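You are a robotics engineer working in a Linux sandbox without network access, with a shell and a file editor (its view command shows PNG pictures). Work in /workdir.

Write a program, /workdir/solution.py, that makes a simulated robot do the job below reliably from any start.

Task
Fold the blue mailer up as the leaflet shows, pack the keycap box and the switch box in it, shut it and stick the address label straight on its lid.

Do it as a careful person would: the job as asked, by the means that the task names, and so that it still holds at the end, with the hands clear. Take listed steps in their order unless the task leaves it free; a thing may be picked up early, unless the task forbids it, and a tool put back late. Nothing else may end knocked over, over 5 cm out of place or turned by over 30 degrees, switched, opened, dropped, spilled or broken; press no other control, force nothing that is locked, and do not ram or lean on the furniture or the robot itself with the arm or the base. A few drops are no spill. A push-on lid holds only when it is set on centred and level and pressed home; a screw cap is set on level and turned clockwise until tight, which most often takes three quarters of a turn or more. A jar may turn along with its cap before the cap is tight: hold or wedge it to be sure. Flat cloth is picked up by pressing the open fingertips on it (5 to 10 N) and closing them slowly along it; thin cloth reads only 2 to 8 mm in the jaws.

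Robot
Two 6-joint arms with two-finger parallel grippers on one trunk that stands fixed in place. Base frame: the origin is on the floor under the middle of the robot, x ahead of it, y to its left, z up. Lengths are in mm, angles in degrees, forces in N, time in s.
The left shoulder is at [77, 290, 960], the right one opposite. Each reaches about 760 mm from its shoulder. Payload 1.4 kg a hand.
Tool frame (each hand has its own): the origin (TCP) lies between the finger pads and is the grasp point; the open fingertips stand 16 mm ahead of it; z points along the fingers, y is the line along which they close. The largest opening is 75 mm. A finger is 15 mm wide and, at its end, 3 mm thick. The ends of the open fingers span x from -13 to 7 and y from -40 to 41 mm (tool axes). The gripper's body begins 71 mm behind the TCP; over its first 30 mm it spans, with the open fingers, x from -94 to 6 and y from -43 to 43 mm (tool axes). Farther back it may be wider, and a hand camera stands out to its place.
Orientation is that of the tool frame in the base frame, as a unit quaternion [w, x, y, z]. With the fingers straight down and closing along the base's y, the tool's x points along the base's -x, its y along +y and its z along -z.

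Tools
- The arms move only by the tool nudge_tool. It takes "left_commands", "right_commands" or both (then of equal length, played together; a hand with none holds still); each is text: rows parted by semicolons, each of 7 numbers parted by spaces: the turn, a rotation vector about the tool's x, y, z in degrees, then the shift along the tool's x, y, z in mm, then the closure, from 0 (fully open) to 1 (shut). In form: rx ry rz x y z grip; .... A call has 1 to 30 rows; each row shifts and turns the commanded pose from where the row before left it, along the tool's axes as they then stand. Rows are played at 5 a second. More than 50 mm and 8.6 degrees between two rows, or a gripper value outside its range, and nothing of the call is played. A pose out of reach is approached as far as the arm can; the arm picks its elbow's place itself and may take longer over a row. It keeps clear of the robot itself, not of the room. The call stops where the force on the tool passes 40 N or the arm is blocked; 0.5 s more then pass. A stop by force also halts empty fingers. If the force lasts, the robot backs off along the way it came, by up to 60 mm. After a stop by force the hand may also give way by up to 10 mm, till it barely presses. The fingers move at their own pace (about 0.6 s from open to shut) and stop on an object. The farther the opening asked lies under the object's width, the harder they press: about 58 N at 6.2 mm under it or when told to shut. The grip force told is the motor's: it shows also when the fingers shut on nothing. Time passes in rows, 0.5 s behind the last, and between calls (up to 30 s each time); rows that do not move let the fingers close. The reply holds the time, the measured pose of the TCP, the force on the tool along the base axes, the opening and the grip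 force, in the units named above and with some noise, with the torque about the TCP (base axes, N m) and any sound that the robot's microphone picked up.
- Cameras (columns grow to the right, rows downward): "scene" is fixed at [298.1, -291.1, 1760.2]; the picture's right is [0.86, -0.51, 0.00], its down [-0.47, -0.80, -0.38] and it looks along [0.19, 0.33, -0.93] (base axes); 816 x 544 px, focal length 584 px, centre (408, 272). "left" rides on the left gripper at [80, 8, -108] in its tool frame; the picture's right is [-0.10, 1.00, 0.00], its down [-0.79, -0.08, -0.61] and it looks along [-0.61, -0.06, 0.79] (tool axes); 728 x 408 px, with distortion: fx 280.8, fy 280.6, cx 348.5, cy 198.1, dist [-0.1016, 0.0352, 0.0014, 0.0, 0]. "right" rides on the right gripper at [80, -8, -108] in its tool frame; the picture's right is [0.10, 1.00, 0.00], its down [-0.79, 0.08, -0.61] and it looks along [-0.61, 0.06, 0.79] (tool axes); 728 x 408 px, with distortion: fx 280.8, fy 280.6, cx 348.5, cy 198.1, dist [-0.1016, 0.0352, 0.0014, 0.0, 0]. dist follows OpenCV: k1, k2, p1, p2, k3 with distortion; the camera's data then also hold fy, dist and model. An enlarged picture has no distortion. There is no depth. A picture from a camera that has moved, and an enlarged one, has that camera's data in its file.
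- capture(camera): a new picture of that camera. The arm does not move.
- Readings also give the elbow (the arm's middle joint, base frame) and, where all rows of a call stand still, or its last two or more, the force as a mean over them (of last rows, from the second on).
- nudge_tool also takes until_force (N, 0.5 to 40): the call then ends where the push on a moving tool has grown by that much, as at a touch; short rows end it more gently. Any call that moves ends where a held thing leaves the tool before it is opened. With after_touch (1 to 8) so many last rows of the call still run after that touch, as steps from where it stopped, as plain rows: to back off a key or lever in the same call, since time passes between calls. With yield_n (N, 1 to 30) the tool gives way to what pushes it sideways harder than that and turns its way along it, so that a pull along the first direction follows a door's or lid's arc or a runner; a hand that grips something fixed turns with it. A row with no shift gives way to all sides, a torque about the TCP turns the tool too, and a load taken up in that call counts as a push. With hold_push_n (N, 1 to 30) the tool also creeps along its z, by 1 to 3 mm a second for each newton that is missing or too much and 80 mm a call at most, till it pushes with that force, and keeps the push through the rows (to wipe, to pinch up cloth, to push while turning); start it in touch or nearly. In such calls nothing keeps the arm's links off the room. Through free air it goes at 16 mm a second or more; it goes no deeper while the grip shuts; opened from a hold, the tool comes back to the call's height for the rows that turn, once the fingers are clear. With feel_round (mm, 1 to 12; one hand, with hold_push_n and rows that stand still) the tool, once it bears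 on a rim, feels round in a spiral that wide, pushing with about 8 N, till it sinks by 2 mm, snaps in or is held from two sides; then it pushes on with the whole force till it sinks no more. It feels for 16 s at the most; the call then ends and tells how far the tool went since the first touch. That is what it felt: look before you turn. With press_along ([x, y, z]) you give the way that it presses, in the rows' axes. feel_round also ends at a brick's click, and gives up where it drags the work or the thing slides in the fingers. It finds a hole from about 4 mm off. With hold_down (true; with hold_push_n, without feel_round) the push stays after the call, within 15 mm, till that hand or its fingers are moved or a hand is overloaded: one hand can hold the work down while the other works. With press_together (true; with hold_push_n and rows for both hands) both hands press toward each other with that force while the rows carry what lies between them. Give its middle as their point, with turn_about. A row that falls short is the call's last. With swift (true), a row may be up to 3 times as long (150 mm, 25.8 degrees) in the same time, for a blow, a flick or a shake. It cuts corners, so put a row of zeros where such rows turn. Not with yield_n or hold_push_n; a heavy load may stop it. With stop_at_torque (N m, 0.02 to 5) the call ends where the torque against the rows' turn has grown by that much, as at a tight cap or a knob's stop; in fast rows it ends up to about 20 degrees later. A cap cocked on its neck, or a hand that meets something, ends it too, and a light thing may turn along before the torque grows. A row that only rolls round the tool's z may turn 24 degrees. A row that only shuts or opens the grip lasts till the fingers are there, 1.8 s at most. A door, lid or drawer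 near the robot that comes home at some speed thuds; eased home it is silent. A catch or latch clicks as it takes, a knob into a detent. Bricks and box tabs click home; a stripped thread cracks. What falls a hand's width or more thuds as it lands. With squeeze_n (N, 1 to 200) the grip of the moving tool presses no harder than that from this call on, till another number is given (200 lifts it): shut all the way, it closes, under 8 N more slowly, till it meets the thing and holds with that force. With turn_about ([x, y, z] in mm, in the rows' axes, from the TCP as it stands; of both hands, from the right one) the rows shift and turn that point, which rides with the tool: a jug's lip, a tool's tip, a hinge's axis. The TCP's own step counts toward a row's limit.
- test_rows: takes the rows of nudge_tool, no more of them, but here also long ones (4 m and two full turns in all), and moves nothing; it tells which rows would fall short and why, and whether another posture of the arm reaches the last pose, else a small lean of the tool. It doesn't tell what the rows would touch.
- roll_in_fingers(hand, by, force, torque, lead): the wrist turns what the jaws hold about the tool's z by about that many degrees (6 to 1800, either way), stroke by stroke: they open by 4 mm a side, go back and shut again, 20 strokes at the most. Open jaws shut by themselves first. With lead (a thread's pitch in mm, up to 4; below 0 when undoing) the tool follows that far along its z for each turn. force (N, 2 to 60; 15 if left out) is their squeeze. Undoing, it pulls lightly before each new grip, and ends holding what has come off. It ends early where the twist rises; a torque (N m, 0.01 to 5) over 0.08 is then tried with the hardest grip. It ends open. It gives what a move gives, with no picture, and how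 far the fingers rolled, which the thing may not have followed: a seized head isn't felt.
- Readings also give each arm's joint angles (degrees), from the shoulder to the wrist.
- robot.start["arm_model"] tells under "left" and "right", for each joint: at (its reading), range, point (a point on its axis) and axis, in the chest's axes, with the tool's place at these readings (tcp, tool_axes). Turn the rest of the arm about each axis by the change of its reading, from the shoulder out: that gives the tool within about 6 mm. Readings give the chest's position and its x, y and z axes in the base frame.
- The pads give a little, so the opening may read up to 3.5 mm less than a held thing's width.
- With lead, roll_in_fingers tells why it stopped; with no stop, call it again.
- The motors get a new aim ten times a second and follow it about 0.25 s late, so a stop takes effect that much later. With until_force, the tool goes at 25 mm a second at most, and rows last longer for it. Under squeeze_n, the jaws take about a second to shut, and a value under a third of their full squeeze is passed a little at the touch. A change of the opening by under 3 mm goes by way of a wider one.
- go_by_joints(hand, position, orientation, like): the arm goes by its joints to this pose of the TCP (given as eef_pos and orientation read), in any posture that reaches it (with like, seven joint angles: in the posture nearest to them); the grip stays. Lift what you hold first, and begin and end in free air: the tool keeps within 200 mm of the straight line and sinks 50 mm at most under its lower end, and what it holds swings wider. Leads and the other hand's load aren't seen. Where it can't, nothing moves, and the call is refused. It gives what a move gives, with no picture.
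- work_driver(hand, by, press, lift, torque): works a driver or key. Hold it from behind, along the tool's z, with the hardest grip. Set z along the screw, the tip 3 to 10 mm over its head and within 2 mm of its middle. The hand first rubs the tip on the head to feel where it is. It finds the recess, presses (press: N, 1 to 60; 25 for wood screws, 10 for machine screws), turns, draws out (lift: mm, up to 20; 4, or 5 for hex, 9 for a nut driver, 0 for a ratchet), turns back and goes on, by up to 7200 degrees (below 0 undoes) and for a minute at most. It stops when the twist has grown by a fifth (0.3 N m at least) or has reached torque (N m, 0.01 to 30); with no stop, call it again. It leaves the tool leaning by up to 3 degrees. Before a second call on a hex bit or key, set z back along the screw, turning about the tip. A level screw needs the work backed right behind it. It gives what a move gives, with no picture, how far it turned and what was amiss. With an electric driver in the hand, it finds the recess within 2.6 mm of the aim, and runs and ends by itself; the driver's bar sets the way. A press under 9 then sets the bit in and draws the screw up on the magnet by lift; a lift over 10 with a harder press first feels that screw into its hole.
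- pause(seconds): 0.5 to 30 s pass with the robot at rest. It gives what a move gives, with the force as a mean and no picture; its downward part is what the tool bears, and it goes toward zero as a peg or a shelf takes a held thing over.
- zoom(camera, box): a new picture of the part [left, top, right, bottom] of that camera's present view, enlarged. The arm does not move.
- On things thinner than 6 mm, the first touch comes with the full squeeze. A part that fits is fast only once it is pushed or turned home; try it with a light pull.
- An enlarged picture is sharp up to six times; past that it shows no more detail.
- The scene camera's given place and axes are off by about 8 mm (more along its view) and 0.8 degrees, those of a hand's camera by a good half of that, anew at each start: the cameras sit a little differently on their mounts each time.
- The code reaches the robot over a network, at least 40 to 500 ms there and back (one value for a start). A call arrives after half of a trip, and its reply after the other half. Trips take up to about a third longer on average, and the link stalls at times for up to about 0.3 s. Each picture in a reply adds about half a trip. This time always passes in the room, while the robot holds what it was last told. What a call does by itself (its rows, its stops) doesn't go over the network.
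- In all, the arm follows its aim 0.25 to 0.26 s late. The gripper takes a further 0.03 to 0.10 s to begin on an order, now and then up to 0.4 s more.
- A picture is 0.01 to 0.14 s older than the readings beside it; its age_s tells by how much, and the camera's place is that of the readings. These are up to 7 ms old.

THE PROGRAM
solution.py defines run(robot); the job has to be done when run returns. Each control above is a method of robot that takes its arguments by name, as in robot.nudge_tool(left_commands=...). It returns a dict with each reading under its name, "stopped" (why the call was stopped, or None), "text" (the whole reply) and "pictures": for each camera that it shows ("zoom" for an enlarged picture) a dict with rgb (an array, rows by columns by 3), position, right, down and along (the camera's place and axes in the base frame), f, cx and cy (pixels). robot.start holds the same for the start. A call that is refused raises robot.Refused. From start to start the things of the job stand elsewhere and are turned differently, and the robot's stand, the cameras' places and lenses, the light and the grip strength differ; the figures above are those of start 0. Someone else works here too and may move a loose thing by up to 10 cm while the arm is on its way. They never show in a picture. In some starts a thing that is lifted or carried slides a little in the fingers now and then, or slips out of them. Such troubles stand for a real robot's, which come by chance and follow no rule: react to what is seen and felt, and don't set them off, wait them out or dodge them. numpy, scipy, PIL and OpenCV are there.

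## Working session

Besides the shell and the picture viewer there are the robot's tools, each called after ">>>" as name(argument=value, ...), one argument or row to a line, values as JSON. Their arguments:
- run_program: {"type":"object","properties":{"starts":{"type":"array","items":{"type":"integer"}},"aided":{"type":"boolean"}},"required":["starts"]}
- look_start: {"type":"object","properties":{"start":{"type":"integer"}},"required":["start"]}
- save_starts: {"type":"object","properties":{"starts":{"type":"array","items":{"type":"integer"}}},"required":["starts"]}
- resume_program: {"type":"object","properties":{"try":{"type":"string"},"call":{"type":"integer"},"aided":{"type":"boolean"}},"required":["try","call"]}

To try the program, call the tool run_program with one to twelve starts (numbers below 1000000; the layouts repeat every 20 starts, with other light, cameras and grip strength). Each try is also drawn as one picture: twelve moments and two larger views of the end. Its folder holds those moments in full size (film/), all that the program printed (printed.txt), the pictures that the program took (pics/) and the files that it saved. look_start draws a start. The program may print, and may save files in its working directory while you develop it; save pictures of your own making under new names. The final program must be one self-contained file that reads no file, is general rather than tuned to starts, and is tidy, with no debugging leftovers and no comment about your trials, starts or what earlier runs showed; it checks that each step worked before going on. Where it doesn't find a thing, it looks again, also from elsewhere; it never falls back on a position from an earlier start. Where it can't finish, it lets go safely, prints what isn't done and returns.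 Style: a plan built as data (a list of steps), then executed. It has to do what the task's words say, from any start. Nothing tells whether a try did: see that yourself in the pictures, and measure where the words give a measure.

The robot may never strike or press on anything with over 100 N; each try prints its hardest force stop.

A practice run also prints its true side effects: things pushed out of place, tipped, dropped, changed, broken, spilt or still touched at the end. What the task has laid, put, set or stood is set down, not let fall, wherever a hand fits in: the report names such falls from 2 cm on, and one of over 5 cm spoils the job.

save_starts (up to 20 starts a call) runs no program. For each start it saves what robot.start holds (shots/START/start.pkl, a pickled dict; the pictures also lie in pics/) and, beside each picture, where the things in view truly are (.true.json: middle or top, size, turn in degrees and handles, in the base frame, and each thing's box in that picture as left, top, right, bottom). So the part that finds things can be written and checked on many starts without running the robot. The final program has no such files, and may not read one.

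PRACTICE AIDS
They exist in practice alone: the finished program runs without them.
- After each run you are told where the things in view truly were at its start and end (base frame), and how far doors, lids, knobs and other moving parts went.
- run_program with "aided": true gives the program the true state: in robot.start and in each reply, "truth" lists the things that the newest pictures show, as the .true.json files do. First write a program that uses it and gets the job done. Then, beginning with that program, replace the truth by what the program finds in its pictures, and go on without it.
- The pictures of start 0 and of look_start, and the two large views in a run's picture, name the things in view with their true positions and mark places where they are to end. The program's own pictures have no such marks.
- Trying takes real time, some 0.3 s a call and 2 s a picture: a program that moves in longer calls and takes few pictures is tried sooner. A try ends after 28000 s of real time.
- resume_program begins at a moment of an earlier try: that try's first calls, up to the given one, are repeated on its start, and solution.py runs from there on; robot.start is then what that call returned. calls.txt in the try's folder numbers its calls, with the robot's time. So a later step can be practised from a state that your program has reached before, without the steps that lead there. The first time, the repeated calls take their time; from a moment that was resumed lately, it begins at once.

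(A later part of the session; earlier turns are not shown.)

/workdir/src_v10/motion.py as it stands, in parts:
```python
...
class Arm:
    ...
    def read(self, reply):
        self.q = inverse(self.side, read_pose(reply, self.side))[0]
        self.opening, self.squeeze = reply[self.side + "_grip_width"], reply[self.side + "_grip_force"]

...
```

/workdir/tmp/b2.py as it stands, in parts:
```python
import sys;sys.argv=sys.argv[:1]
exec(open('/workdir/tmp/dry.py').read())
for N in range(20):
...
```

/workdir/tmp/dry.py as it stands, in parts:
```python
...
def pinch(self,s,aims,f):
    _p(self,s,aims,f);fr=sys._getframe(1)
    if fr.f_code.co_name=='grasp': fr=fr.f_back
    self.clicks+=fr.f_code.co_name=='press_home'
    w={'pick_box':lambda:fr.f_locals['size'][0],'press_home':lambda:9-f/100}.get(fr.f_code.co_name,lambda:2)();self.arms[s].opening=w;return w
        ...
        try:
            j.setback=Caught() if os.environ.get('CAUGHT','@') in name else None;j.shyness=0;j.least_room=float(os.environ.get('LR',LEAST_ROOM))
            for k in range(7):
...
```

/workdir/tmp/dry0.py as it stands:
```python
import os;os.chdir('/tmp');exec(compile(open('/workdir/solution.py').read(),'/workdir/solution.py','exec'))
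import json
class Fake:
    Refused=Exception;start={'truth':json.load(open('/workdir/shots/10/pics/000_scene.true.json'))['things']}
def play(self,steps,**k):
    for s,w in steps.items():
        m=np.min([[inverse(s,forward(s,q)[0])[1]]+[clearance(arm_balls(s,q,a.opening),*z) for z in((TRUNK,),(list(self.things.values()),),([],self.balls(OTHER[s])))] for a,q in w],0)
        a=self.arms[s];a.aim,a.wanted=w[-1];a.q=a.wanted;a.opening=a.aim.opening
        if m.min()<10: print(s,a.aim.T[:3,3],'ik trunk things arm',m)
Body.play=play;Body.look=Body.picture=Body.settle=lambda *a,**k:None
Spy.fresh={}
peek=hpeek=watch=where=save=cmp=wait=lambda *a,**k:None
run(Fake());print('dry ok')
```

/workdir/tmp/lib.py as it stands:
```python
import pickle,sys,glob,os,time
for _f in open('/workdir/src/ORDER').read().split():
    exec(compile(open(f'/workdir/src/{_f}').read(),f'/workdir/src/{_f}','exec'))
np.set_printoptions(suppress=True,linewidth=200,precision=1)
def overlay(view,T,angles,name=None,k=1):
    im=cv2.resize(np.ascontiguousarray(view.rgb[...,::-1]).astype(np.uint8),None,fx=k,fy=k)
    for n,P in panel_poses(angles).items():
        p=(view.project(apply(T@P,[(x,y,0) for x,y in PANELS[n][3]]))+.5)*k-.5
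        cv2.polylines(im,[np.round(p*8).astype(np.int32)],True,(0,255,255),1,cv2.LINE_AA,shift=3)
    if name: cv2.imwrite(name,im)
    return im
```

```bash
cd /workdir && sed -n 8,30p tmp/dry.py | cut -c1-200; cp tmp/dry.py tmp/dry0.py; python3 - <<'E'
s=open('tmp/dry.py').read()
s=s.replace("self.clicks+=fr.f_code.co_name=='press_home'","self.clicks+=fr.f_code.co_name=='press_home' and fr.f_locals['count']==5 and not print('leanings',len(fr.f_locals['leanings']),end=' ')")
s=s.replace("j.shyness=0;","j.shyness=0;j.gape=15*('side' in name);")
open('tmp/dry.py','w').write(s)
E
time TO=15 CAUGHT=pack timeout 150 ./dry 19 12; cp tmp/dry0.py tmp/dry.py
```

```text
    rowsum[0]+=len(w)*.2+1
    m=np.min([[inverse(s,forward(s,q)[0])[1]]+[clearance(arm_balls(s,q,a.opening),*z) for z in((TRUNK,),([t for n,t in self.things.items() if n not in SKIP],),([],self.balls(OTHER[s])))] for a,q in w[
    if m[3]<-5:
        o=self.balls(OTHER[s]);G=np.array([cdist((b:=arm_balls(s,q,a.opening))[:,:3],o[:,:3])-b[:,3:]-o[:,3] for a,q in w]);k,u,v=np.unravel_index(G.argmin(),G.shape);log.append(f'!row{k}/{len(w)},{u-
    a=self.arms[s];a.aim,a.wanted=w[-1];a.q=a.wanted;a.opening=a.aim.opening if a.aim.opening>0 or a.opening>50 or not(self.exits[s] or len(a.load)) else a.opening
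    if (m<(2,8,0,4)).any(): log.append(f'!{s[0]}{sys._getframe(3).f_lineno}{m.round().astype(int).tolist()}')
def pinch(self,s,aims,f):
    _p(self,s,aims,f);fr=sys._getframe(1)
    if fr.f_code.co_name=='grasp': fr=fr.f_back
    self.clicks+=fr.f_code.co_name=='press_home'
    w={'pick_box':lambda:fr.f_locals['size'][0],'press_home':lambda:9-f/100}.get(fr.f_code.co_name,lambda:2)();self.arms[s].opening=w;return w
def reset(self,s,T): a=self.arms[s];a.q=a.wanted=inverse(s,T)[0];a.aim=Aim(T,75);a.unsure=False
def best(self,*a):
    t=time.time();r=_b(self,*a);return r
def sf(self,work,*a,**k):
    r=_sf(self,work,*a,**k)
    if sys._getframe(1).f_code.co_name=='rate' or not r or k: return r
    log.append(f'{r[0].round().astype(int).tolist()}:{r[1]:.0f}'.replace(' ',''))
    if r.room<6:
        fr=standing(r.place);o=[]
        for wi,(s,aims,p) in enumerate(work):
            for i,a in enumerate(aims):
                q,rm=inverse(s,fr@a.T);b=arm_balls(s,q,a.opening)
Traceback (most recent call last):
  File "/workdir/tmp/dry.py", line 103, in <module>
    try: j.berth=NO_LOAD;f(j,*args);break
                         ~^^^^^^^^^
  File "/workdir/src/job.py", line 420, in fold_side
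    self.press_home(side, leanings(lean))
    ~~~~~~~~~~~~~~~^^^^^^^^^^^^^^^^^^^^^^
TypeError: <lambda>() takes 2 positional arguments but 3 were given
Traceback (most recent call last):
  File "/workdir/tmp/dry.py", line 103, in <module>
    try: j.berth=NO_LOAD;f(j,*args);break
                         ~^^^^^^^^^
  File "/workdir/src/job.py", line 420, in fold_side
    self.press_home(side, leanings(lean))
    ~~~~~~~~~~~~~~~^^^^^^^^^^^^^^^^^^^^^^
TypeError: <lambda>() takes 2 positional arguments but 3 were given
real	0m27.906s
user	0m50.118s
sys	0m0.177s
```

```bash
cd /workdir && python3 - <<'E'
import cv2,numpy as np,glob
ims=[]
for s in (102,113,114,115,116,117,118,120,121):
    f=sorted(glob.glob(f'runs/136_start{s}/pics/*zoom.png'),key=lambda p:int(p.split('/')[-1].split('_')[0]))[-1]
    im=cv2.resize(cv2.imread(f),(540,360)); cv2.putText(im,str(s),(5,25),0,0.9,(0,0,255),2); ims.append(im)
cv2.imwrite('tmp/a.png',np.vstack([np.hstack(ims[i:i+3]) for i in (0,3,6)]))
E
```

```text
(no output)
```

View /workdir/tmp/a.png

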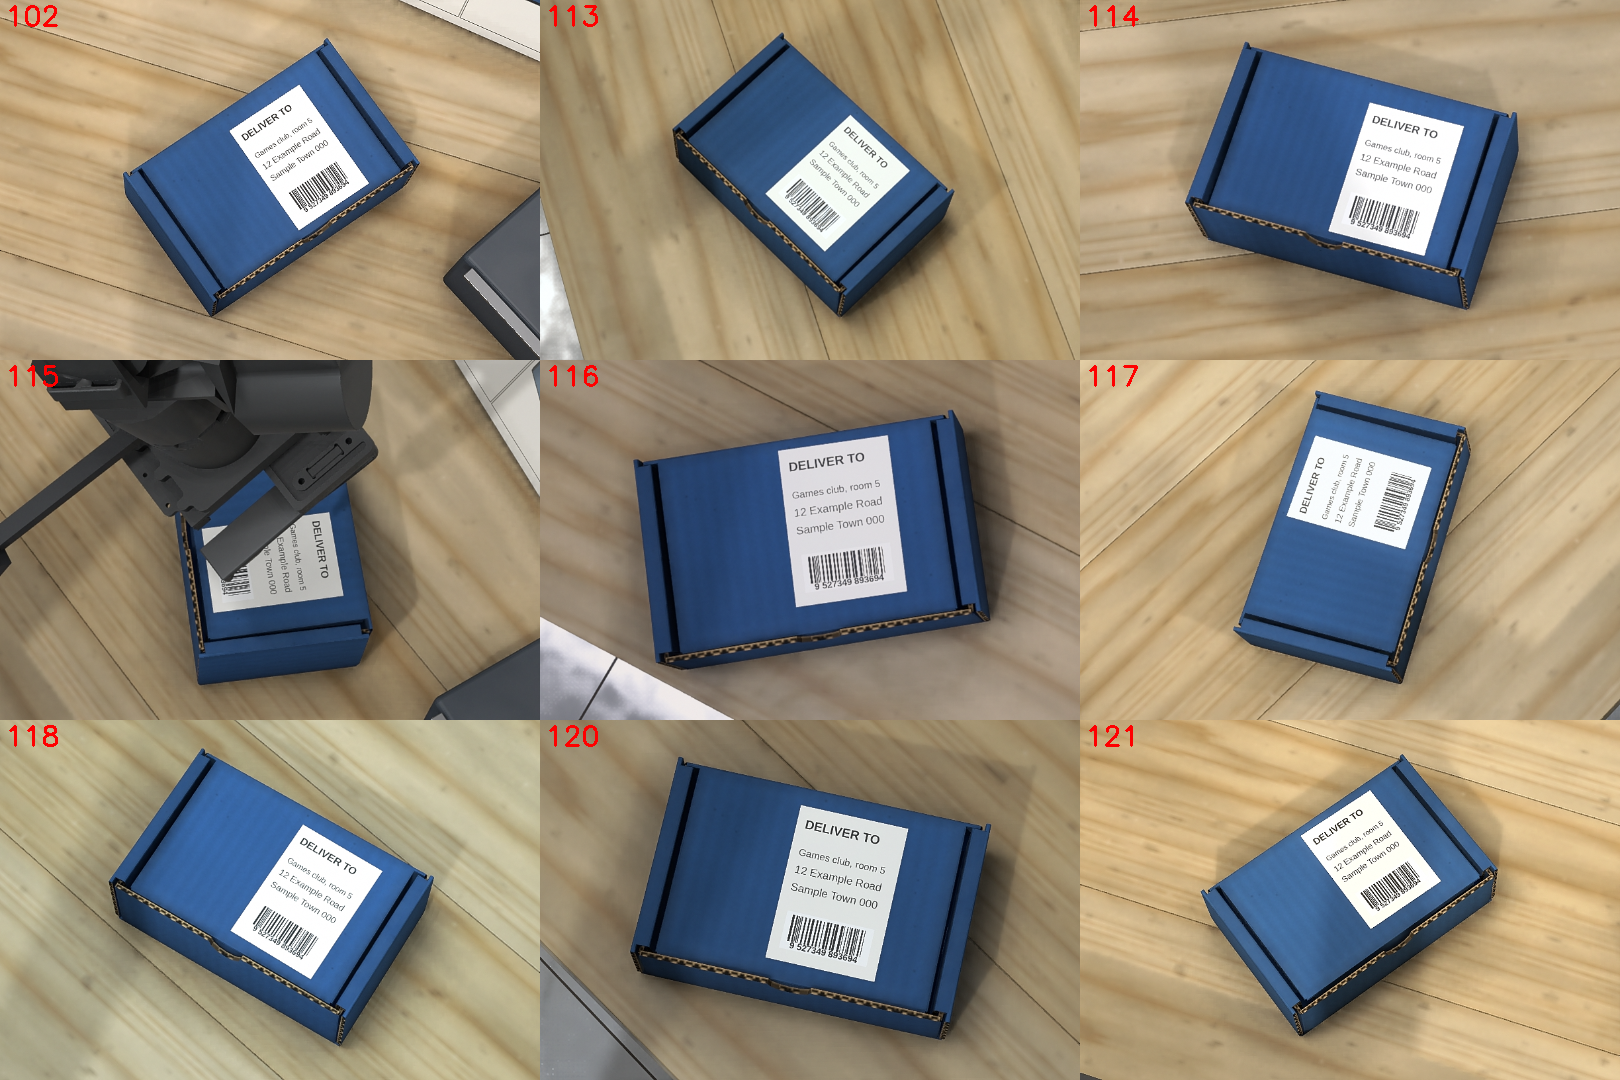

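```bash
cd /workdir && grep -n "press_home" tmp/dry.py | cut -c1-260; python3 - <<'E'
import re
s=open('tmp/dry0.py').read()
s=re.sub(r"press_home=lambda (\w+),(\w+):",r"press_home_off=lambda \1,\2:",s)
s=s.replace("self.clicks+=fr.f_code.co_name=='press_home'","self.clicks+=fr.f_code.co_name=='press_home' and fr.f_locals['count']==5 and not print('leanings',len(fr.f_locals['leanings']),end=' ')")
s=s.replace("j.shyness=0;","j.shyness=0;j.gape=15*('side' in name);")
open('tmp/dry.py','w').write(s)
E
time TO=15 CAUGHT=pack timeout 100 ./dry 19 12
```

```text
17:    self.clicks+=fr.f_code.co_name=='press_home'
18:    w={'pick_box':lambda:fr.f_locals['size'][0],'press_home':lambda:9-f/100}.get(fr.f_code.co_name,lambda:2)();self.arms[s].opening=w;return w
50:_ph=Job.press_home
51:Job.press_home=lambda s,side:_ph(s,side) or True
leanings 4 leanings 4 leanings 4 leanings 0 leanings 0 leanings 0 19 cpu 41 robot s 544 
  bend front wall's edge up: <01l> [320,115,-77]:3:0.1trunk,card-clut
  raise front wall: <00l> [320,115,-77]:-2:0.0trunk,card-clut
  pack switch box: slider[60. 30.]:0 [380,115,-84]:16
leanings 4 leanings 4 leanings 4 leanings 0 leanings 0 leanings 0 12 cpu 23 robot s 488
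real	0m41.550s
user	1m4.601s
sys	0m0.261s
```

```bash
cd /workdir && cp -r src src_v11 && (for f in $(cat src/ORDER); do cat src/$f; done) > solution.py && python3 -c "import solution" && grep -n "open(\|RuntimeError\|print(" solution.py; diff sol_v10.py solution.py | grep '^>' | cut -c1-150
```

```text
1833:            print(f"Could not {name}: {trouble}.")
2658:            print("Not done: " + "; ".join(name for name, _, _ in PLAN[number:]) + ".")
2660:    print("Done: the mailer is folded, packed, shut and labelled.")
>         self.gape = 0.0    # how much wider the jaws open after they have missed the card
>         self.stroke(side, [stop.but(opening=min(stop.opening + self.gape, JAWS)) for stop in hold.way], 100)
>             self.gape += 15
>         self.setback, self.doubts, self.least_room, self.shyness, self.gape = None, [{}], LEAST_ROOM, 0.0, 0.0
>         if first:
>             self.arms[side].frame = self.belief.mailer()
>     def press_home(self, side, leanings):
>         """Squeeze a rolled side flat, ease the jaws till it swells a little, and slide them down it till its tab is heard to click.
> 
>         leanings: aims with which the other hand draws the back wall farther up for the last presses, lest its ear prop the side.
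>         """
>         for count, leaning in enumerate([None] * (6 - len(leanings)) + leanings):
>                 if leaning:
>                     self.stroke(OTHER[side], [leaning])
>         def upright(lean, lid=11):
>             return lid_grip(other, lean, 89, lid * first).but(force=-0.5 * Z)
> 
>         def leanings(lean):
>             aims = [upright(lean, lid) for lid in (17, 23, 29, 29)] * first
>             return [aim for aim in aims if self.margin(other, [aim], self.belief.mailer(), side_grip(side, 21)) > 3 * LEAST_ROOM]
>         if self.gape:
>             self.belief.loosen("lid", 8)
>             self.peer(other, apply(self.belief.mailer(), (0, 0, 70)))
>             self.inspect(other, ["back"] * first)
>         self.doubts += [{**self.doubts[2], "back": 70, "lid": lid} for lid in (8, 20)] * first
>         self.press_home(side, leanings(lean))
>         least, farthest = (0.33, 35) if self.setback else (0.55, 20)
>         if match < least or np.abs(wrap(site_of(top) - site_of(frame))).max() > farthest:
```

>>> run_program(
  starts=[112,119,122,123,124,125,126,127,128,129,130,131],
)

```text
start 112: the program ran to its end; ended at 887 s after 471 calls; force stops 1, the hardest at 40 N; side effects: none; picture: runs/138_start112/film.png
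truly, at the start (base frame, mm): blue mailer middle [474.0, 69.0, 741.0], turned -104.0 degrees; keycap box middle [702.0, 215.0, 748.0], turned -111.0 degrees; blue mailer inside top [478.0, 68.0, 743.0], turned -104.0 degrees; switch box middle [477.0, -209.0, 748.0], turned 69.0 degrees; address label middle [623.0, -270.0, 815.0], turned -67.0 degrees; blue mailer front wall middle [398.0, 89.0, 741.0], turned to 0.0 degrees (shut 90.0, open 0.0); blue mailer left front ear middle [424.0, 184.0, 741.0], turned to -0.0 degrees (shut 90.0, open 0.0); blue mailer right front ear middle [375.0, -8.0, 741.0], turned to -0.0 degrees (shut 90.0, open 0.0); blue mailer left outer wall middle [501.0, 175.0, 741.0], turned to -0.0 degrees (shut 90.0, open 0.0); blue mailer right outer wall middle [447.0, -37.0, 741.0], turned to -0.0 degrees (shut 90.0, open 0.0); blue mailer left wall top middle [509.0, 206.0, 741.0], turned to -0.0 degrees (shut 90.0, open 0.0); blue mailer right wall top middle [440.0, -67.0, 741.0], turned to -0.0 degrees (shut 90.0, open 0.0); blue mailer left inner wall middle [517.0, 236.0, 741.0], turned to -0.0 degrees (shut 90.0, open 0.0); processor middle [595.0, -565.0, 757.0], turned -90.0 degrees; chip heat sink middle [595.0, -495.0, 748.0], turned -90.0 degrees; processor rest middle [595.0, -565.0, 747.0], turned -90.0 degrees
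truly, at the end (base frame, mm): blue mailer middle [451.0, 77.0, 741.0], turned -61.0 degrees; address label middle [461.0, 53.0, 798.0], turned -61.0 degrees; green plug middle [347.0, 388.0, 748.0], turned 90.0 degrees; yellow plug middle [395.0, 388.0, 748.0], turned 90.0 degrees; red plug middle [443.0, 364.0, 748.0], turned 90.0 degrees; blue plug middle [491.0, 364.0, 748.0], turned 90.0 degrees; blue mailer left wall top middle [414.0, 145.0, 799.0], turned to 83.3 degrees (shut 90.0, open 0.0); blue mailer left outer wall middle [412.0, 148.0, 770.0], turned to 89.5 degrees (shut 90.0, open 0.0); blue mailer left inner wall middle [415.0, 141.0, 772.0], turned to 95.9 degrees (shut 90.0, open 0.0); blue mailer left lid wing middle [419.0, 138.0, 776.0], turned to 91.5 degrees (shut 90.0, open 0.0); blue mailer left front ear middle [387.0, 130.0, 770.0], turned to 89.5 degrees (shut 90.0, open 0.0); chip heat sink middle [595.0, -495.0, 748.0], turned -90.0 degrees; blue mailer lid middle [451.0, 77.0, 796.0], turned to 91.4 degrees (shut 90.0, open 0.0); processor middle [595.0, -565.0, 757.0], turned -90.0 degrees; processor rest middle [595.0, -565.0, 747.0], turned -90.0 degrees; blue mailer back wall middle [495.0, 102.0, 770.0], turned to 91.3 degrees (shut 90.0, open 0.0)
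truly, parts that move: blue mailer front wall turns from 90 (shut) to 0 (open) degrees: 0 at the start, 0 to 143.5 on the way, 84.8 at the end; blue mailer left front ear turns from 90 (shut) to 0 (open) degrees: -0 at the start, -19.7 to 162.9 on the way, 89.5 at the end; blue mailer right front ear turns from 90 (shut) to 0 (open) degrees: -0 at the start, -19.7 to 165.5 on the way, 89.5 at the end; blue mailer left outer wall turns from 90 (shut) to 0 (open) degrees: -0 at the start, -0 to 91.2 on the way, 89.5 at the end; blue mailer right outer wall turns from 90 (shut) to 0 (open) degrees: -0 at the start, -0.5 to 90.5 on the way, 89.6 at the end; blue mailer left wall top turns from 90 (shut) to 0 (open) degrees: -0 at the start, -0.4 to 94.9 on the way, 83.3 at the end; blue mailer right wall top turns from 90 (shut) to 0 (open) degrees: -0 at the start, -0 to 87.2 on the way, 80.8 at the end; blue mailer left inner wall turns from 90 (shut) to 0 (open) degrees: -0 at the start, -0.3 to 110.1 on the way, 95.9 at the end
Could not pack the keycap box: the keycap box isn't where it was.
Done: the mailer is folded, packed, shut and labelled.

start 119: the program ran to its end; ended at 1384 s after 615 calls; force stops 0; side effects: none; picture: runs/138_start119/film.png
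truly, at the start (base frame, mm): blue mailer middle [313.0, 106.0, 741.0], turned -77.0 degrees; keycap box middle [495.0, 354.0, 748.0], turned -173.0 degrees; blue mailer inside top [317.0, 107.0, 743.0], turned -77.0 degrees; switch box middle [224.0, -182.0, 748.0], turned 13.0 degrees; address label middle [410.0, -171.0, 815.0], turned -92.0 degrees; blue mailer right front ear middle [259.0, -8.0, 741.0], turned to -0.0 degrees (shut 90.0, open 0.0); blue mailer left back ear middle [367.0, 220.0, 741.0], turned to 0.0 degrees (shut 90.0, open 0.0); blue mailer left outer wall middle [289.0, 212.0, 741.0], turned to -0.0 degrees (shut 90.0, open 0.0); blue mailer left wall top middle [282.0, 243.0, 741.0], turned to -0.0 degrees (shut 90.0, open 0.0); blue mailer right wall top middle [344.0, -31.0, 741.0], turned to -0.0 degrees (shut 90.0, open 0.0); blue mailer right outer wall middle [337.0, 0.0, 741.0], turned to -0.0 degrees (shut 90.0, open 0.0); blue mailer right inner wall middle [351.0, -61.0, 741.0], turned to -0.0 degrees (shut 90.0, open 0.0); blue mailer left inner wall middle [275.0, 274.0, 741.0], turned to -0.0 degrees (shut 90.0, open 0.0); blue mailer back wall middle [390.0, 124.0, 741.0], turned to -0.0 degrees (shut 90.0, open 0.0); blue mailer left lid wing middle [446.0, 228.0, 741.0], turned to 0.0 degrees (shut 90.0, open 0.0); blue mailer left front ear middle [215.0, 185.0, 741.0], turned to -0.0 degrees (shut 90.0, open 0.0)
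truly, at the end (base frame, mm): blue mailer middle [388.0, 65.0, 741.0], turned -59.0 degrees; address label middle [399.0, 52.0, 798.0], turned -59.0 degrees; blue plug middle [341.0, 464.0, 748.0], turned 90.0 degrees; red plug middle [293.0, 464.0, 748.0], turned 90.0 degrees; yellow plug middle [245.0, 488.0, 748.0], turned 90.0 degrees; processor middle [445.0, -465.0, 757.0], turned -90.0 degrees; chip heat sink middle [445.0, -395.0, 748.0], turned -90.0 degrees; processor rest middle [445.0, -465.0, 747.0], turned -90.0 degrees; green plug middle [197.0, 488.0, 748.0], turned 90.0 degrees; blue mailer left wall top middle [348.0, 130.0, 799.0], turned to 83.9 degrees (shut 90.0, open 0.0); blue mailer left outer wall middle [346.0, 133.0, 770.0], turned to 89.5 degrees (shut 90.0, open 0.0); blue mailer left inner wall middle [350.0, 127.0, 772.0], turned to 95.3 degrees (shut 90.0, open 0.0); blue mailer left lid wing middle [354.0, 123.0, 776.0], turned to 94.1 degrees (shut 90.0, open 0.0); label feeder middle [453.0, -173.0, 777.0], turned -92.0 degrees; processor cooler middle [555.0, -465.0, 761.0], turned -90.0 degrees; cooler fan middle [555.0, -375.0, 747.0], turned -90.0 degrees
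truly, parts that move: blue mailer right front ear turns from 90 (shut) to 0 (open) degrees: -0 at the start, -27.9 to 165.5 on the way, 89.5 at the end; blue mailer left back ear turns from 90 (shut) to 0 (open) degrees: 0 at the start, -0.8 to 166.6 on the way, 89.4 at the end; blue mailer left outer wall turns from 90 (shut) to 0 (open) degrees: -0 at the start, -0 to 91.2 on the way, 89.5 at the end; blue mailer left wall top turns from 90 (shut) to 0 (open) degrees: -0 at the start, -0 to 95.9 on the way, 83.9 at the end; blue mailer right wall top turns from 90 (shut) to 0 (open) degrees: -0 at the start, -0 to 97.1 on the way, 87.7 at the end; blue mailer right outer wall turns from 90 (shut) to 0 (open) degrees: -0 at the start, -1 to 90.5 on the way, 89.5 at the end; blue mailer right inner wall turns from 90 (shut) to 0 (open) degrees: -0 at the start, -0 to 111.3 on the way, 91.5 at the end; blue mailer left inner wall turns from 90 (shut) to 0 (open) degrees: -0 at the start, -0 to 109.3 on the way, 95.3 at the end
Could not pack the keycap box: the keycap box isn't where it was.
Could not fold the right wing in: there is no room on the table for this.
Could not fold the right wing in: there is no room on the table for this.
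Could not fold the right wing in: the left hand didn't get hold of the card.
Could not fold the right wing in: the mailer isn't where it was.
Done: the mailer is folded, packed, shut and labelled.

start 122: the program ran to its end; ended at 1459 s after 665 calls; force stops 0; side effects: none; picture: runs/138_start122/film.png
truly, at the start (base frame, mm): blue mailer middle [239.0, 103.0, 741.0], turned -79.0 degrees; keycap box middle [356.0, 335.0, 748.0], turned 178.0 degrees; blue mailer inside top [243.0, 104.0, 743.0], turned -79.0 degrees; switch box middle [217.0, -183.0, 748.0], turned 101.0 degrees; address label middle [354.0, -130.0, 815.0], turned -121.0 degrees; blue mailer right wall top middle [266.0, -35.0, 741.0], turned to -0.0 degrees (shut 90.0, open 0.0); blue mailer right inner wall middle [271.0, -66.0, 741.0], turned to -0.0 degrees (shut 90.0, open 0.0); blue mailer right outer wall middle [260.0, -4.0, 741.0], turned to -0.0 degrees (shut 90.0, open 0.0); blue mailer left lid wing middle [376.0, 221.0, 741.0], turned to 0.0 degrees (shut 90.0, open 0.0); blue mailer right back ear middle [334.0, 21.0, 741.0], turned to 0.0 degrees (shut 90.0, open 0.0); blue mailer left back ear middle [297.0, 215.0, 741.0], turned to 0.0 degrees (shut 90.0, open 0.0); blue mailer right front ear middle [182.0, -9.0, 741.0], turned to -0.0 degrees (shut 90.0, open 0.0); label feeder middle [390.0, -152.0, 777.0], turned -121.0 degrees; blue mailer left wall top middle [212.0, 241.0, 741.0], turned to -0.0 degrees (shut 90.0, open 0.0); blue mailer left inner wall middle [207.0, 272.0, 741.0], turned to -0.0 degrees (shut 90.0, open 0.0); blue mailer left outer wall middle [218.0, 210.0, 741.0], turned to -0.0 degrees (shut 90.0, open 0.0)
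truly, at the end (base frame, mm): blue mailer middle [396.0, 27.0, 741.0], turned -42.0 degrees; blue mailer inside top [399.0, 30.0, 743.0], turned -42.0 degrees; address label middle [412.0, 14.0, 798.0], turned -43.0 degrees; red plug middle [293.0, 464.0, 748.0], turned 90.0 degrees; blue plug middle [341.0, 464.0, 748.0], turned 90.0 degrees; yellow plug middle [245.0, 488.0, 748.0], turned 90.0 degrees; chip heat sink middle [445.0, -395.0, 748.0], turned -90.0 degrees; processor middle [445.0, -465.0, 757.0], turned -90.0 degrees; green plug middle [197.0, 488.0, 748.0], turned 90.0 degrees; label feeder middle [390.0, -152.0, 777.0], turned -121.0 degrees; processor cooler middle [555.0, -465.0, 761.0], turned -90.0 degrees; cooler fan middle [555.0, -375.0, 747.0], turned -90.0 degrees; blue mailer left wall top middle [339.0, 78.0, 799.0], turned to 83.7 degrees (shut 90.0, open 0.0); blue mailer left outer wall middle [336.0, 81.0, 770.0], turned to 89.5 degrees (shut 90.0, open 0.0); blue mailer left inner wall middle [342.0, 76.0, 772.0], turned to 95.6 degrees (shut 90.0, open 0.0); blue mailer left lid wing middle [347.0, 72.0, 776.0], turned to 96.6 degrees (shut 90.0, open 0.0)
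truly, parts that move: blue mailer right wall top turns from 90 (shut) to 0 (open) degrees: -0 at the start, -0.1 to 98.6 on the way, 88.5 at the end; blue mailer right inner wall turns from 90 (shut) to 0 (open) degrees: -0 at the start, -0 to 110.5 on the way, 90.8 at the end; blue mailer right outer wall turns from 90 (shut) to 0 (open) degrees: -0 at the start, -1.1 to 90.5 on the way, 89.5 at the end; blue mailer left lid wing turns from 90 (shut) to 0 (open) degrees: 0 at the start, -0.5 to 169.5 on the way, 96.6 at the end; blue mailer right back ear turns from 90 (shut) to 0 (open) degrees: 0 at the start, -7.7 to 154.5 on the way, 89.4 at the end; blue mailer left back ear turns from 90 (shut) to 0 (open) degrees: 0 at the start, -1.2 to 151.7 on the way, 89.4 at the end; blue mailer right front ear turns from 90 (shut) to 0 (open) degrees: -0 at the start, -21.6 to 164.4 on the way, 89.5 at the end; blue mailer left wall top turns from 90 (shut) to 0 (open) degrees: -0 at the start, -0 to 92.2 on the way, 83.7 at the end
Could not bend the front wall's edge up: there is no room on the table for this.
Could not raise the back wall: the back wall leans out.
Could not pack the switch box: the left arm was stopped (out of reach).
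Could not pack the switch box: the switch box can't be gripped.
Could not fold the right wing in: the flap caught on something.
Could not fold the left wing in: the wing sprang back.
Done: the mailer is folded, packed, shut and labelled.

start 123: the program ran to its end; ended at 829 s after 482 calls; force stops 0; side effects: none; picture: runs/138_start123/film.png
truly, at the start (base frame, mm): blue mailer middle [391.0, 103.0, 742.0], turned -64.0 degrees; keycap box middle [572.0, 274.0, 751.0], turned 71.0 degrees; blue mailer inside top [395.0, 104.0, 743.0], turned -64.0 degrees; switch box middle [284.0, -122.0, 748.0], turned 158.0 degrees; address label middle [489.0, -210.0, 815.0], turned -68.0 degrees; blue mailer right front ear middle [365.0, -20.0, 742.0], turned to -0.0 degrees (shut 90.0, open 0.0); blue mailer right wall top middle [453.0, -24.0, 742.0], turned to -0.0 degrees (shut 90.0, open 0.0); blue mailer right inner wall middle [467.0, -52.0, 742.0], turned to -0.0 degrees (shut 90.0, open 0.0); blue mailer right outer wall middle [439.0, 5.0, 742.0], turned to -0.0 degrees (shut 90.0, open 0.0); blue mailer left front ear middle [278.0, 157.0, 741.0], turned to 0.0 degrees (shut 90.0, open 0.0); blue mailer front wall middle [320.0, 68.0, 741.0], turned to 0.0 degrees (shut 90.0, open 0.0); blue mailer left outer wall middle [343.0, 201.0, 742.0], turned to 0.0 degrees (shut 90.0, open 0.0); blue mailer left wall top middle [329.0, 229.0, 742.0], turned to -0.0 degrees (shut 90.0, open 0.0); label feeder middle [529.0, -194.0, 777.0], turned -68.0 degrees; blue mailer left inner wall middle [315.0, 257.0, 742.0], turned to -0.0 degrees (shut 90.0, open 0.0); blue mailer left back ear middle [417.0, 226.0, 742.0], turned to 0.0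 degrees (shut 90.0, open 0.0)
truly, at the end (base frame, mm): blue mailer middle [391.0, 50.0, 741.0], turned -116.0 degrees; address label middle [377.0, 27.0, 798.0], turned -117.0 degrees; red plug middle [343.0, 414.0, 748.0], turned 90.0 degrees; yellow plug middle [295.0, 438.0, 748.0], turned 90.0 degrees; blue plug middle [391.0, 414.0, 748.0], turned 90.0 degrees; green plug middle [247.0, 438.0, 748.0], turned 90.0 degrees; chip heat sink middle [495.0, -445.0, 748.0], turned -90.0 degrees; processor middle [495.0, -515.0, 757.0], turned -90.0 degrees; processor rest middle [495.0, -515.0, 747.0], turned -90.0 degrees; blue mailer left wall top middle [426.0, 119.0, 799.0], turned to 78.7 degrees (shut 90.0, open 0.0); blue mailer left front ear middle [399.0, 132.0, 769.0], turned to 89.4 degrees (shut 90.0, open 0.0); label feeder middle [529.0, -194.0, 777.0], turned -68.0 degrees; blue mailer left outer wall middle [427.0, 122.0, 770.0], turned to 89.6 degrees (shut 90.0, open 0.0); blue mailer left inner wall middle [424.0, 116.0, 772.0], turned to 100.4 degrees (shut 90.0, open 0.0); blue mailer left lid wing middle [422.0, 111.0, 776.0], turned to 93.1 degrees (shut 90.0, open 0.0); cooler fan middle [605.0, -425.0, 747.0], turned -90.0 degrees
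truly, parts that move: blue mailer right front ear turns from 90 (shut) to 0 (open) degrees: -0 at the start, -17.5 to 160.8 on the way, 89.4 at the end; blue mailer right wall top turns from 90 (shut) to 0 (open) degrees: -0 at the start, -0 to 93.6 on the way, 85.8 at the end; blue mailer right inner wall turns from 90 (shut) to 0 (open) degrees: -0 at the start, -0 to 111.2 on the way, 93.4 at the end; blue mailer right outer wall turns from 90 (shut) to 0 (open) degrees: -0 at the start, -0 to 90.5 on the way, 89.5 at the end; blue mailer left front ear turns from 90 (shut) to 0 (open) degrees: 0 at the start, -17.5 to 162.3 on the way, 89.4 at the end; blue mailer front wall turns from 90 (shut) to 0 (open) degrees: 0 at the start, 0 to 142.7 on the way, 88.3 at the end; blue mailer left outer wall turns from 90 (shut) to 0 (open) degrees: 0 at the start, 0 to 91.6 on the way, 89.6 at the end; blue mailer left wall top turns from 90 (shut) to 0 (open) degrees: -0 at the start, -0 to 88.2 on the way, 78.7 at the end
Done: the mailer is folded, packed, shut and labelled.

start 124: the program ran to its end; ended at 935 s after 520 calls; force stops 0; side effects: none; picture: runs/138_start124/film.png
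truly, at the start (base frame, mm): blue mailer middle [325.0, -43.0, 741.0], turned -59.0 degrees; keycap box middle [476.0, 233.0, 748.0], turned -90.0 degrees; blue mailer inside top [329.0, -41.0, 743.0], turned -59.0 degrees; switch box middle [267.0, -240.0, 748.0], turned -54.0 degrees; address label middle [514.0, -192.0, 815.0], turned -79.0 degrees; blue mailer right front ear middle [310.0, -168.0, 741.0], turned to -0.0 degrees (shut 90.0, open 0.0); blue mailer right wall top middle [398.0, -164.0, 741.0], turned to -0.0 degrees (shut 90.0, open 0.0); blue mailer right outer wall middle [381.0, -136.0, 741.0], turned to -0.0 degrees (shut 90.0, open 0.0); blue mailer right inner wall middle [414.0, -190.0, 741.0], turned to -0.0 degrees (shut 90.0, open 0.0); blue mailer front wall middle [258.0, -83.0, 741.0], turned to 0.0 degrees (shut 90.0, open 0.0); blue mailer right back ear middle [443.0, -88.0, 741.0], turned to 0.0 degrees (shut 90.0, open 0.0); blue mailer left outer wall middle [269.0, 50.0, 741.0], turned to -0.0 degrees (shut 90.0, open 0.0); blue mailer left wall top middle [253.0, 78.0, 741.0], turned to -0.0 degrees (shut 90.0, open 0.0); blue mailer left inner wall middle [237.0, 104.0, 741.0], turned to -0.0 degrees (shut 90.0, open 0.0); blue mailer left back ear middle [341.0, 82.0, 741.0], turned to 0.0 degrees (shut 90.0, open 0.0); blue mailer left front ear middle [208.0, 2.0, 741.0], turned to -0.0 degrees (shut 90.0, open 0.0)
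truly, at the end (base frame, mm): blue mailer middle [415.0, 75.0, 741.0], turned -67.0 degrees; address label middle [426.0, 60.0, 798.0], turned -67.0 degrees; yellow plug middle [295.0, 388.0, 748.0], turned 90.0 degrees; red plug middle [343.0, 364.0, 748.0], turned 90.0 degrees; green plug middle [247.0, 388.0, 748.0], turned 90.0 degrees; blue plug middle [391.0, 364.0, 748.0], turned 90.0 degrees; blue mailer left wall top middle [385.0, 146.0, 799.0], turned to 84.9 degrees (shut 90.0, open 0.0); chip heat sink middle [495.0, -495.0, 748.0], turned -90.0 degrees; blue mailer left outer wall middle [383.0, 150.0, 770.0], turned to 89.5 degrees (shut 90.0, open 0.0); blue mailer left inner wall middle [386.0, 143.0, 771.0], turned to 94.4 degrees (shut 90.0, open 0.0); blue mailer left lid wing middle [389.0, 139.0, 776.0], turned to 91.5 degrees (shut 90.0, open 0.0); blue mailer left front ear middle [357.0, 135.0, 770.0], turned to 89.4 degrees (shut 90.0, open 0.0); processor middle [495.0, -565.0, 757.0], turned -90.0 degrees; processor rest middle [495.0, -565.0, 747.0], turned -90.0 degrees; blue mailer lid middle [415.0, 75.0, 796.0], turned to 91.3 degrees (shut 90.0, open 0.0); label feeder middle [557.0, -184.0, 777.0], turned -79.0 degrees
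truly, parts that move: blue mailer right front ear turns from 90 (shut) to 0 (open) degrees: -0 at the start, -29.8 to 162.7 on the way, 89.4 at the end; blue mailer right wall top turns from 90 (shut) to 0 (open) degrees: -0 at the start, -0 to 90.2 on the way, 83 at the end; blue mailer right outer wall turns from 90 (shut) to 0 (open) degrees: -0 at the start, -0.1 to 90.4 on the way, 89.5 at the end; blue mailer right inner wall turns from 90 (shut) to 0 (open) degrees: -0 at the start, -0 to 109.9 on the way, 96.2 at the end; blue mailer front wall turns from 90 (shut) to 0 (open) degrees: 0 at the start, 0 to 147.4 on the way, 87.3 at the end; blue mailer right back ear turns from 90 (shut) to 0 (open) degrees: 0 at the start, -5.5 to 154.4 on the way, 89.4 at the end; blue mailer left outer wall turns from 90 (shut) to 0 (open) degrees: -0 at the start, -0 to 90.9 on the way, 89.5 at the end; blue mailer left wall top turns from 90 (shut) to 0 (open) degrees: -0 at the start, -0 to 94.7 on the way, 84.9 at the end
Could not pack the switch box: the switch box isn't where it was.
Done: the mailer is folded, packed, shut and labelled.

start 125: the program ran to its end; ended at 939 s after 472 calls; force stops 1, the hardest at 40 N; side effects: none; picture: runs/138_start125/film.png
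truly, at the start (base frame, mm): blue mailer middle [430.0, -76.0, 741.0], turned -67.0 degrees; keycap box middle [578.0, 202.0, 748.0], turned -137.0 degrees; blue mailer inside top [434.0, -74.0, 743.0], turned -67.0 degrees; switch box middle [422.0, -321.0, 748.0], turned -163.0 degrees; address label middle [590.0, -292.0, 815.0], turned -96.0 degrees; blue mailer right front ear middle [398.0, -197.0, 741.0], turned to -0.0 degrees (shut 90.0, open 0.0); blue mailer left front ear middle [320.0, -16.0, 741.0], turned to -0.0 degrees (shut 90.0, open 0.0); blue mailer left inner wall middle [362.0, 82.0, 741.0], turned to -0.0 degrees (shut 90.0, open 0.0); blue mailer front wall middle [358.0, -107.0, 741.0], turned to 0.0 degrees (shut 90.0, open 0.0); blue mailer left wall top middle [374.0, 54.0, 741.0], turned to -0.0 degrees (shut 90.0, open 0.0); blue mailer left outer wall middle [387.0, 24.0, 741.0], turned to -0.0 degrees (shut 90.0, open 0.0); blue mailer right outer wall middle [473.0, -176.0, 741.0], turned to -0.0 degrees (shut 90.0, open 0.0); blue mailer right wall top middle [486.0, -205.0, 741.0], turned to -0.0 degrees (shut 90.0, open 0.0); blue mailer right inner wall middle [498.0, -234.0, 741.0], turned to -0.0 degrees (shut 90.0, open 0.0); blue mailer left back ear middle [462.0, 46.0, 741.0], turned to 0.0 degrees (shut 90.0, open 0.0); blue mailer right back ear middle [540.0, -136.0, 741.0], turned to 0.0 degrees (shut 90.0, open 0.0)
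truly, at the end (base frame, mm): blue mailer middle [385.0, 91.0, 741.0], turned -52.0 degrees; address label middle [395.0, 78.0, 798.0], turned -52.0 degrees; green plug middle [347.0, 338.0, 748.0], turned 90.0 degrees; yellow plug middle [395.0, 338.0, 748.0], turned 90.0 degrees; red plug middle [443.0, 314.0, 748.0], turned 90.0 degrees; blue mailer left wall top middle [338.0, 152.0, 799.0], turned to 82.9 degrees (shut 90.0, open 0.0); blue plug middle [491.0, 314.0, 748.0], turned 90.0 degrees; blue mailer left outer wall middle [336.0, 154.0, 770.0], turned to 89.5 degrees (shut 90.0, open 0.0); blue mailer left inner wall middle [340.0, 149.0, 772.0], turned to 96.3 degrees (shut 90.0, open 0.0); blue mailer left lid wing middle [344.0, 145.0, 776.0], turned to 92.0 degrees (shut 90.0, open 0.0); blue mailer left front ear middle [315.0, 133.0, 769.0], turned to 89.4 degrees (shut 90.0, open 0.0); blue mailer lid middle [385.0, 91.0, 796.0], turned to 91.4 degrees (shut 90.0, open 0.0); blue mailer back wall middle [425.0, 121.0, 770.0], turned to 91.3 degrees (shut 90.0, open 0.0); label feeder middle [633.0, -296.0, 777.0], turned -96.0 degrees; blue mailer tuck flap middle [347.0, 61.0, 769.0], turned to 88.2 degrees (shut 90.0, open 0.0); blue mailer front wall middle [345.0, 59.0, 770.0], turned to 87.8 degrees (shut 90.0, open 0.0)
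truly, parts that move: blue mailer right front ear turns from 90 (shut) to 0 (open) degrees: -0 at the start, -18.2 to 165 on the way, 89.4 at the end; blue mailer left front ear turns from 90 (shut) to 0 (open) degrees: -0 at the start, -18.2 to 162.5 on the way, 89.4 at the end; blue mailer left inner wall turns from 90 (shut) to 0 (open) degrees: -0 at the start, -0 to 109.5 on the way, 96.3 at the end; blue mailer front wall turns from 90 (shut) to 0 (open) degrees: 0 at the start, 0 to 142.9 on the way, 87.8 at the end; blue mailer left wall top turns from 90 (shut) to 0 (open) degrees: -0 at the start, -0.1 to 93.8 on the way, 82.9 at the end; blue mailer left outer wall turns from 90 (shut) to 0 (open) degrees: -0 at the start, -0 to 91 on the way, 89.5 at the end; blue mailer right outer wall turns from 90 (shut) to 0 (open) degrees: -0 at the start, -0.1 to 90.5 on the way, 89.5 at the end; blue mailer right wall top turns from 90 (shut) to 0 (open) degrees: -0 at the start, -0.1 to 97.6 on the way, 85.5 at the end
Done: the mailer is folded, packed, shut and labelled.

start 126: the program ran to its end; ended at 839 s after 455 calls; force stops 1, the hardest at 40 N; side effects: none; picture: runs/138_start126/film.png
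truly, at the start (base frame, mm): blue mailer middle [301.0, 111.0, 741.0], turned -69.0 degrees; keycap box middle [584.0, 268.0, 748.0], turned 54.0 degrees; blue mailer inside top [305.0, 112.0, 743.0], turned -69.0 degrees; switch box middle [441.0, -108.0, 748.0], turned -34.0 degrees; address label middle [535.0, -73.0, 815.0], turned -88.0 degrees; processor middle [495.0, -415.0, 757.0], turned -90.0 degrees; blue mailer left outer wall middle [261.0, 212.0, 741.0], turned to -0.0 degrees (shut 90.0, open 0.0); blue mailer left back ear middle [337.0, 231.0, 741.0], turned to 0.0 degrees (shut 90.0, open 0.0); processor rest middle [495.0, -415.0, 747.0], turned -90.0 degrees; blue mailer left wall top middle [250.0, 242.0, 741.0], turned to -0.0 degrees (shut 90.0, open 0.0); blue mailer back wall middle [375.0, 140.0, 741.0], turned to -0.0 degrees (shut 90.0, open 0.0); blue mailer left front ear middle [193.0, 175.0, 741.0], turned to -0.0 degrees (shut 90.0, open 0.0); blue mailer front wall middle [228.0, 82.0, 741.0], turned to 0.0 degrees (shut 90.0, open 0.0); chip heat sink middle [495.0, -345.0, 748.0], turned -90.0 degrees; blue mailer left inner wall middle [238.0, 271.0, 741.0], turned to -0.0 degrees (shut 90.0, open 0.0); blue mailer left lid wing middle [414.0, 251.0, 741.0], turned to 0.0 degrees (shut 90.0, open 0.0)
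truly, at the end (base frame, mm): blue mailer middle [395.0, 71.0, 741.0], turned -63.0 degrees; address label middle [402.0, 55.0, 798.0], turned -63.0 degrees; red plug middle [343.0, 514.0, 748.0], turned 90.0 degrees; yellow plug middle [295.0, 538.0, 748.0], turned 90.0 degrees; blue plug middle [391.0, 514.0, 748.0], turned 90.0 degrees; green plug middle [247.0, 538.0, 748.0], turned 90.0 degrees; processor middle [495.0, -415.0, 757.0], turned -90.0 degrees; processor rest middle [495.0, -415.0, 747.0], turned -90.0 degrees; chip heat sink middle [495.0, -345.0, 748.0], turned -90.0 degrees; blue mailer left wall top middle [359.0, 139.0, 799.0], turned to 83.0 degrees (shut 90.0, open 0.0); blue mailer left outer wall middle [358.0, 142.0, 770.0], turned to 89.5 degrees (shut 90.0, open 0.0); blue mailer left inner wall middle [361.0, 136.0, 772.0], turned to 96.2 degrees (shut 90.0, open 0.0); blue mailer left lid wing middle [364.0, 132.0, 776.0], turned to 90.3 degrees (shut 90.0, open 0.0); blue mailer left front ear middle [334.0, 126.0, 769.0], turned to 89.4 degrees (shut 90.0, open 0.0); processor cooler middle [605.0, -415.0, 761.0], turned -90.0 degrees; blue mailer lid middle [395.0, 71.0, 796.0], turned to 91.4 degrees (shut 90.0, open 0.0)
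truly, parts that move: blue mailer left outer wall turns from 90 (shut) to 0 (open) degrees: -0 at the start, -0 to 91.4 on the way, 89.5 at the end; blue mailer left back ear turns from 90 (shut) to 0 (open) degrees: 0 at the start, -1.1 to 154.9 on the way, 89.4 at the end; blue mailer left wall top turns from 90 (shut) to 0 (open) degrees: -0 at the start, -0 to 93.1 on the way, 83 at the end; blue mailer back wall turns from 90 (shut) to 0 (open) degrees: -0 at the start, -0.1 to 139.5 on the way, 91.3 at the end; blue mailer left front ear turns from 90 (shut) to 0 (open) degrees: -0 at the start, -18.2 to 162.4 on the way, 89.4 at the end; blue mailer front wall turns from 90 (shut) to 0 (open) degrees: 0 at the start, 0 to 142.9 on the way, 89 at the end; blue mailer left inner wall turns from 90 (shut) to 0 (open) degrees: -0 at the start, -0 to 111.3 on the way, 96.2 at the end; blue mailer left lid wing turns from 90 (shut) to 0 (open) degrees: 0 at the start, -0.6 to 167 on the way, 90.3 at the end
Done: the mailer is folded, packed, shut and labelled.

start 127: the program ran to its end; ended at 682 s after 372 calls; force stops 0; side effects: none; picture: runs/138_start127/film.png
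truly, at the start (base frame, mm): blue mailer middle [344.0, 116.0, 741.0], turned -94.0 degrees; keycap box middle [550.0, 369.0, 748.0], turned 58.0 degrees; blue mailer inside top [348.0, 115.0, 743.0], turned -94.0 degrees; switch box middle [297.0, -141.0, 748.0], turned 44.0 degrees; address label middle [437.0, -99.0, 815.0], turned -118.0 degrees; blue mailer left inner wall middle [355.0, 287.0, 741.0], turned to -0.0 degrees (shut 90.0, open 0.0); blue mailer left wall top middle [353.0, 256.0, 741.0], turned to -0.0 degrees (shut 90.0, open 0.0); blue mailer left outer wall middle [351.0, 224.0, 741.0], turned to -0.0 degrees (shut 90.0, open 0.0); blue mailer left back ear middle [428.0, 209.0, 741.0], turned to 0.0 degrees (shut 90.0, open 0.0); blue mailer left front ear middle [273.0, 219.0, 741.0], turned to -0.0 degrees (shut 90.0, open 0.0); blue mailer right front ear middle [261.0, 22.0, 741.0], turned to -0.0 degrees (shut 90.0, open 0.0); blue mailer right wall top middle [335.0, -25.0, 741.0], turned to -0.0 degrees (shut 90.0, open 0.0); blue mailer right inner wall middle [333.0, -56.0, 741.0], turned to -0.0 degrees (shut 90.0, open 0.0); blue mailer right outer wall middle [337.0, 7.0, 741.0], turned to -0.0 degrees (shut 90.0, open 0.0); blue plug middle [341.0, 464.0, 748.0], turned 90.0 degrees; blue mailer left lid wing middle [506.0, 195.0, 741.0], turned to 0.0 degrees (shut 90.0, open 0.0)
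truly, at the end (base frame, mm): blue mailer middle [285.0, 126.0, 741.0], turned -144.0 degrees; keycap box middle [550.0, 369.0, 748.0], turned 58.0 degrees; blue mailer inside top [287.0, 123.0, 743.0], turned -144.0 degrees; switch box middle [299.0, -142.0, 748.0], turned 44.0 degrees; address label middle [437.0, -99.0, 815.0], turned -118.0 degrees; red plug middle [293.0, 464.0, 748.0], turned 90.0 degrees; blue plug middle [341.0, 464.0, 748.0], turned 90.0 degrees; yellow plug middle [245.0, 488.0, 748.0], turned 90.0 degrees; chip heat sink middle [445.0, -395.0, 748.0], turned -90.0 degrees; processor middle [445.0, -465.0, 757.0], turned -90.0 degrees; blue mailer left wall top middle [347.0, 172.0, 799.0], turned to 75.0 degrees (shut 90.0, open 0.0); blue mailer tuck flap middle [313.0, 87.0, 919.0], turned to 14.4 degrees (shut 90.0, open 0.0); processor rest middle [445.0, -465.0, 747.0], turned -90.0 degrees; blue mailer left front ear middle [328.0, 198.0, 772.0], turned to 89.5 degrees (shut 90.0, open 0.0); green plug middle [197.0, 488.0, 748.0], turned 90.0 degrees; blue mailer left lid wing middle [391.0, 132.0, 847.0], turned to -1.2 degrees (shut 90.0, open 0.0)
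truly, parts that move: blue mailer left inner wall turns from 90 (shut) to 0 (open) degrees: -0 at the start, -0 to 111.4 on the way, 104 at the end; blue mailer left wall top turns from 90 (shut) to 0 (open) degrees: -0 at the start, -0 to 76.6 on the way, 75 at the end; blue mailer left outer wall turns from 90 (shut) to 0 (open) degrees: -0 at the start, -0 to 90.8 on the way, 89.6 at the end; blue mailer left back ear turns from 90 (shut) to 0 (open) degrees: 0 at the start, -1.1 to 154.1 on the way, 89.4 at the end; blue mailer left front ear turns from 90 (shut) to 0 (open) degrees: -0 at the start, -46.7 to 162.1 on the way, 89.5 at the end; blue mailer right front ear turns from 90 (shut) to 0 (open) degrees: -0 at the start, -46.7 to 163.9 on the way, 94.6 at the end; blue mailer right wall top turns from 90 (shut) to 0 (open) degrees: -0 at the start, -0.1 to 1.9 on the way, 0.9 at the end; blue mailer right inner wall turns from 90 (shut) to 0 (open) degrees: -0 at the start, -0 to 0.9 on the way, 0.9 at the end
Could not fold the left side: the side's tab didn't click home.
Could not fold the left side: the right hand didn't get hold of the card.
Could not fold the left side: the left hand can't get there.
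Could not fold the left side: the left hand can't get there.
Could not fold the left side: the left hand can't get there.
Could not fold the left side: the left hand can't get there.
Could not fold the left side: the left hand can't get there.
Could not fold the left side: the left hand can't get there.
Could not fold the left side: the left hand can't get there.
Could not fold the left side: the left hand can't get there.
Not done: fold the left side; fold the right side; pack the keycap box; pack the switch box; fold the tuck flap over; fold the right wing in; fold the left wing in; shut the lid; take the label; lay the label on the lid; press the label on; see the label lie straight.

start 128: the program ran to its end; ended at 1234 s after 709 calls; force stops 1, the hardest at 40 N; side effects: none; picture: runs/138_start128/film.png
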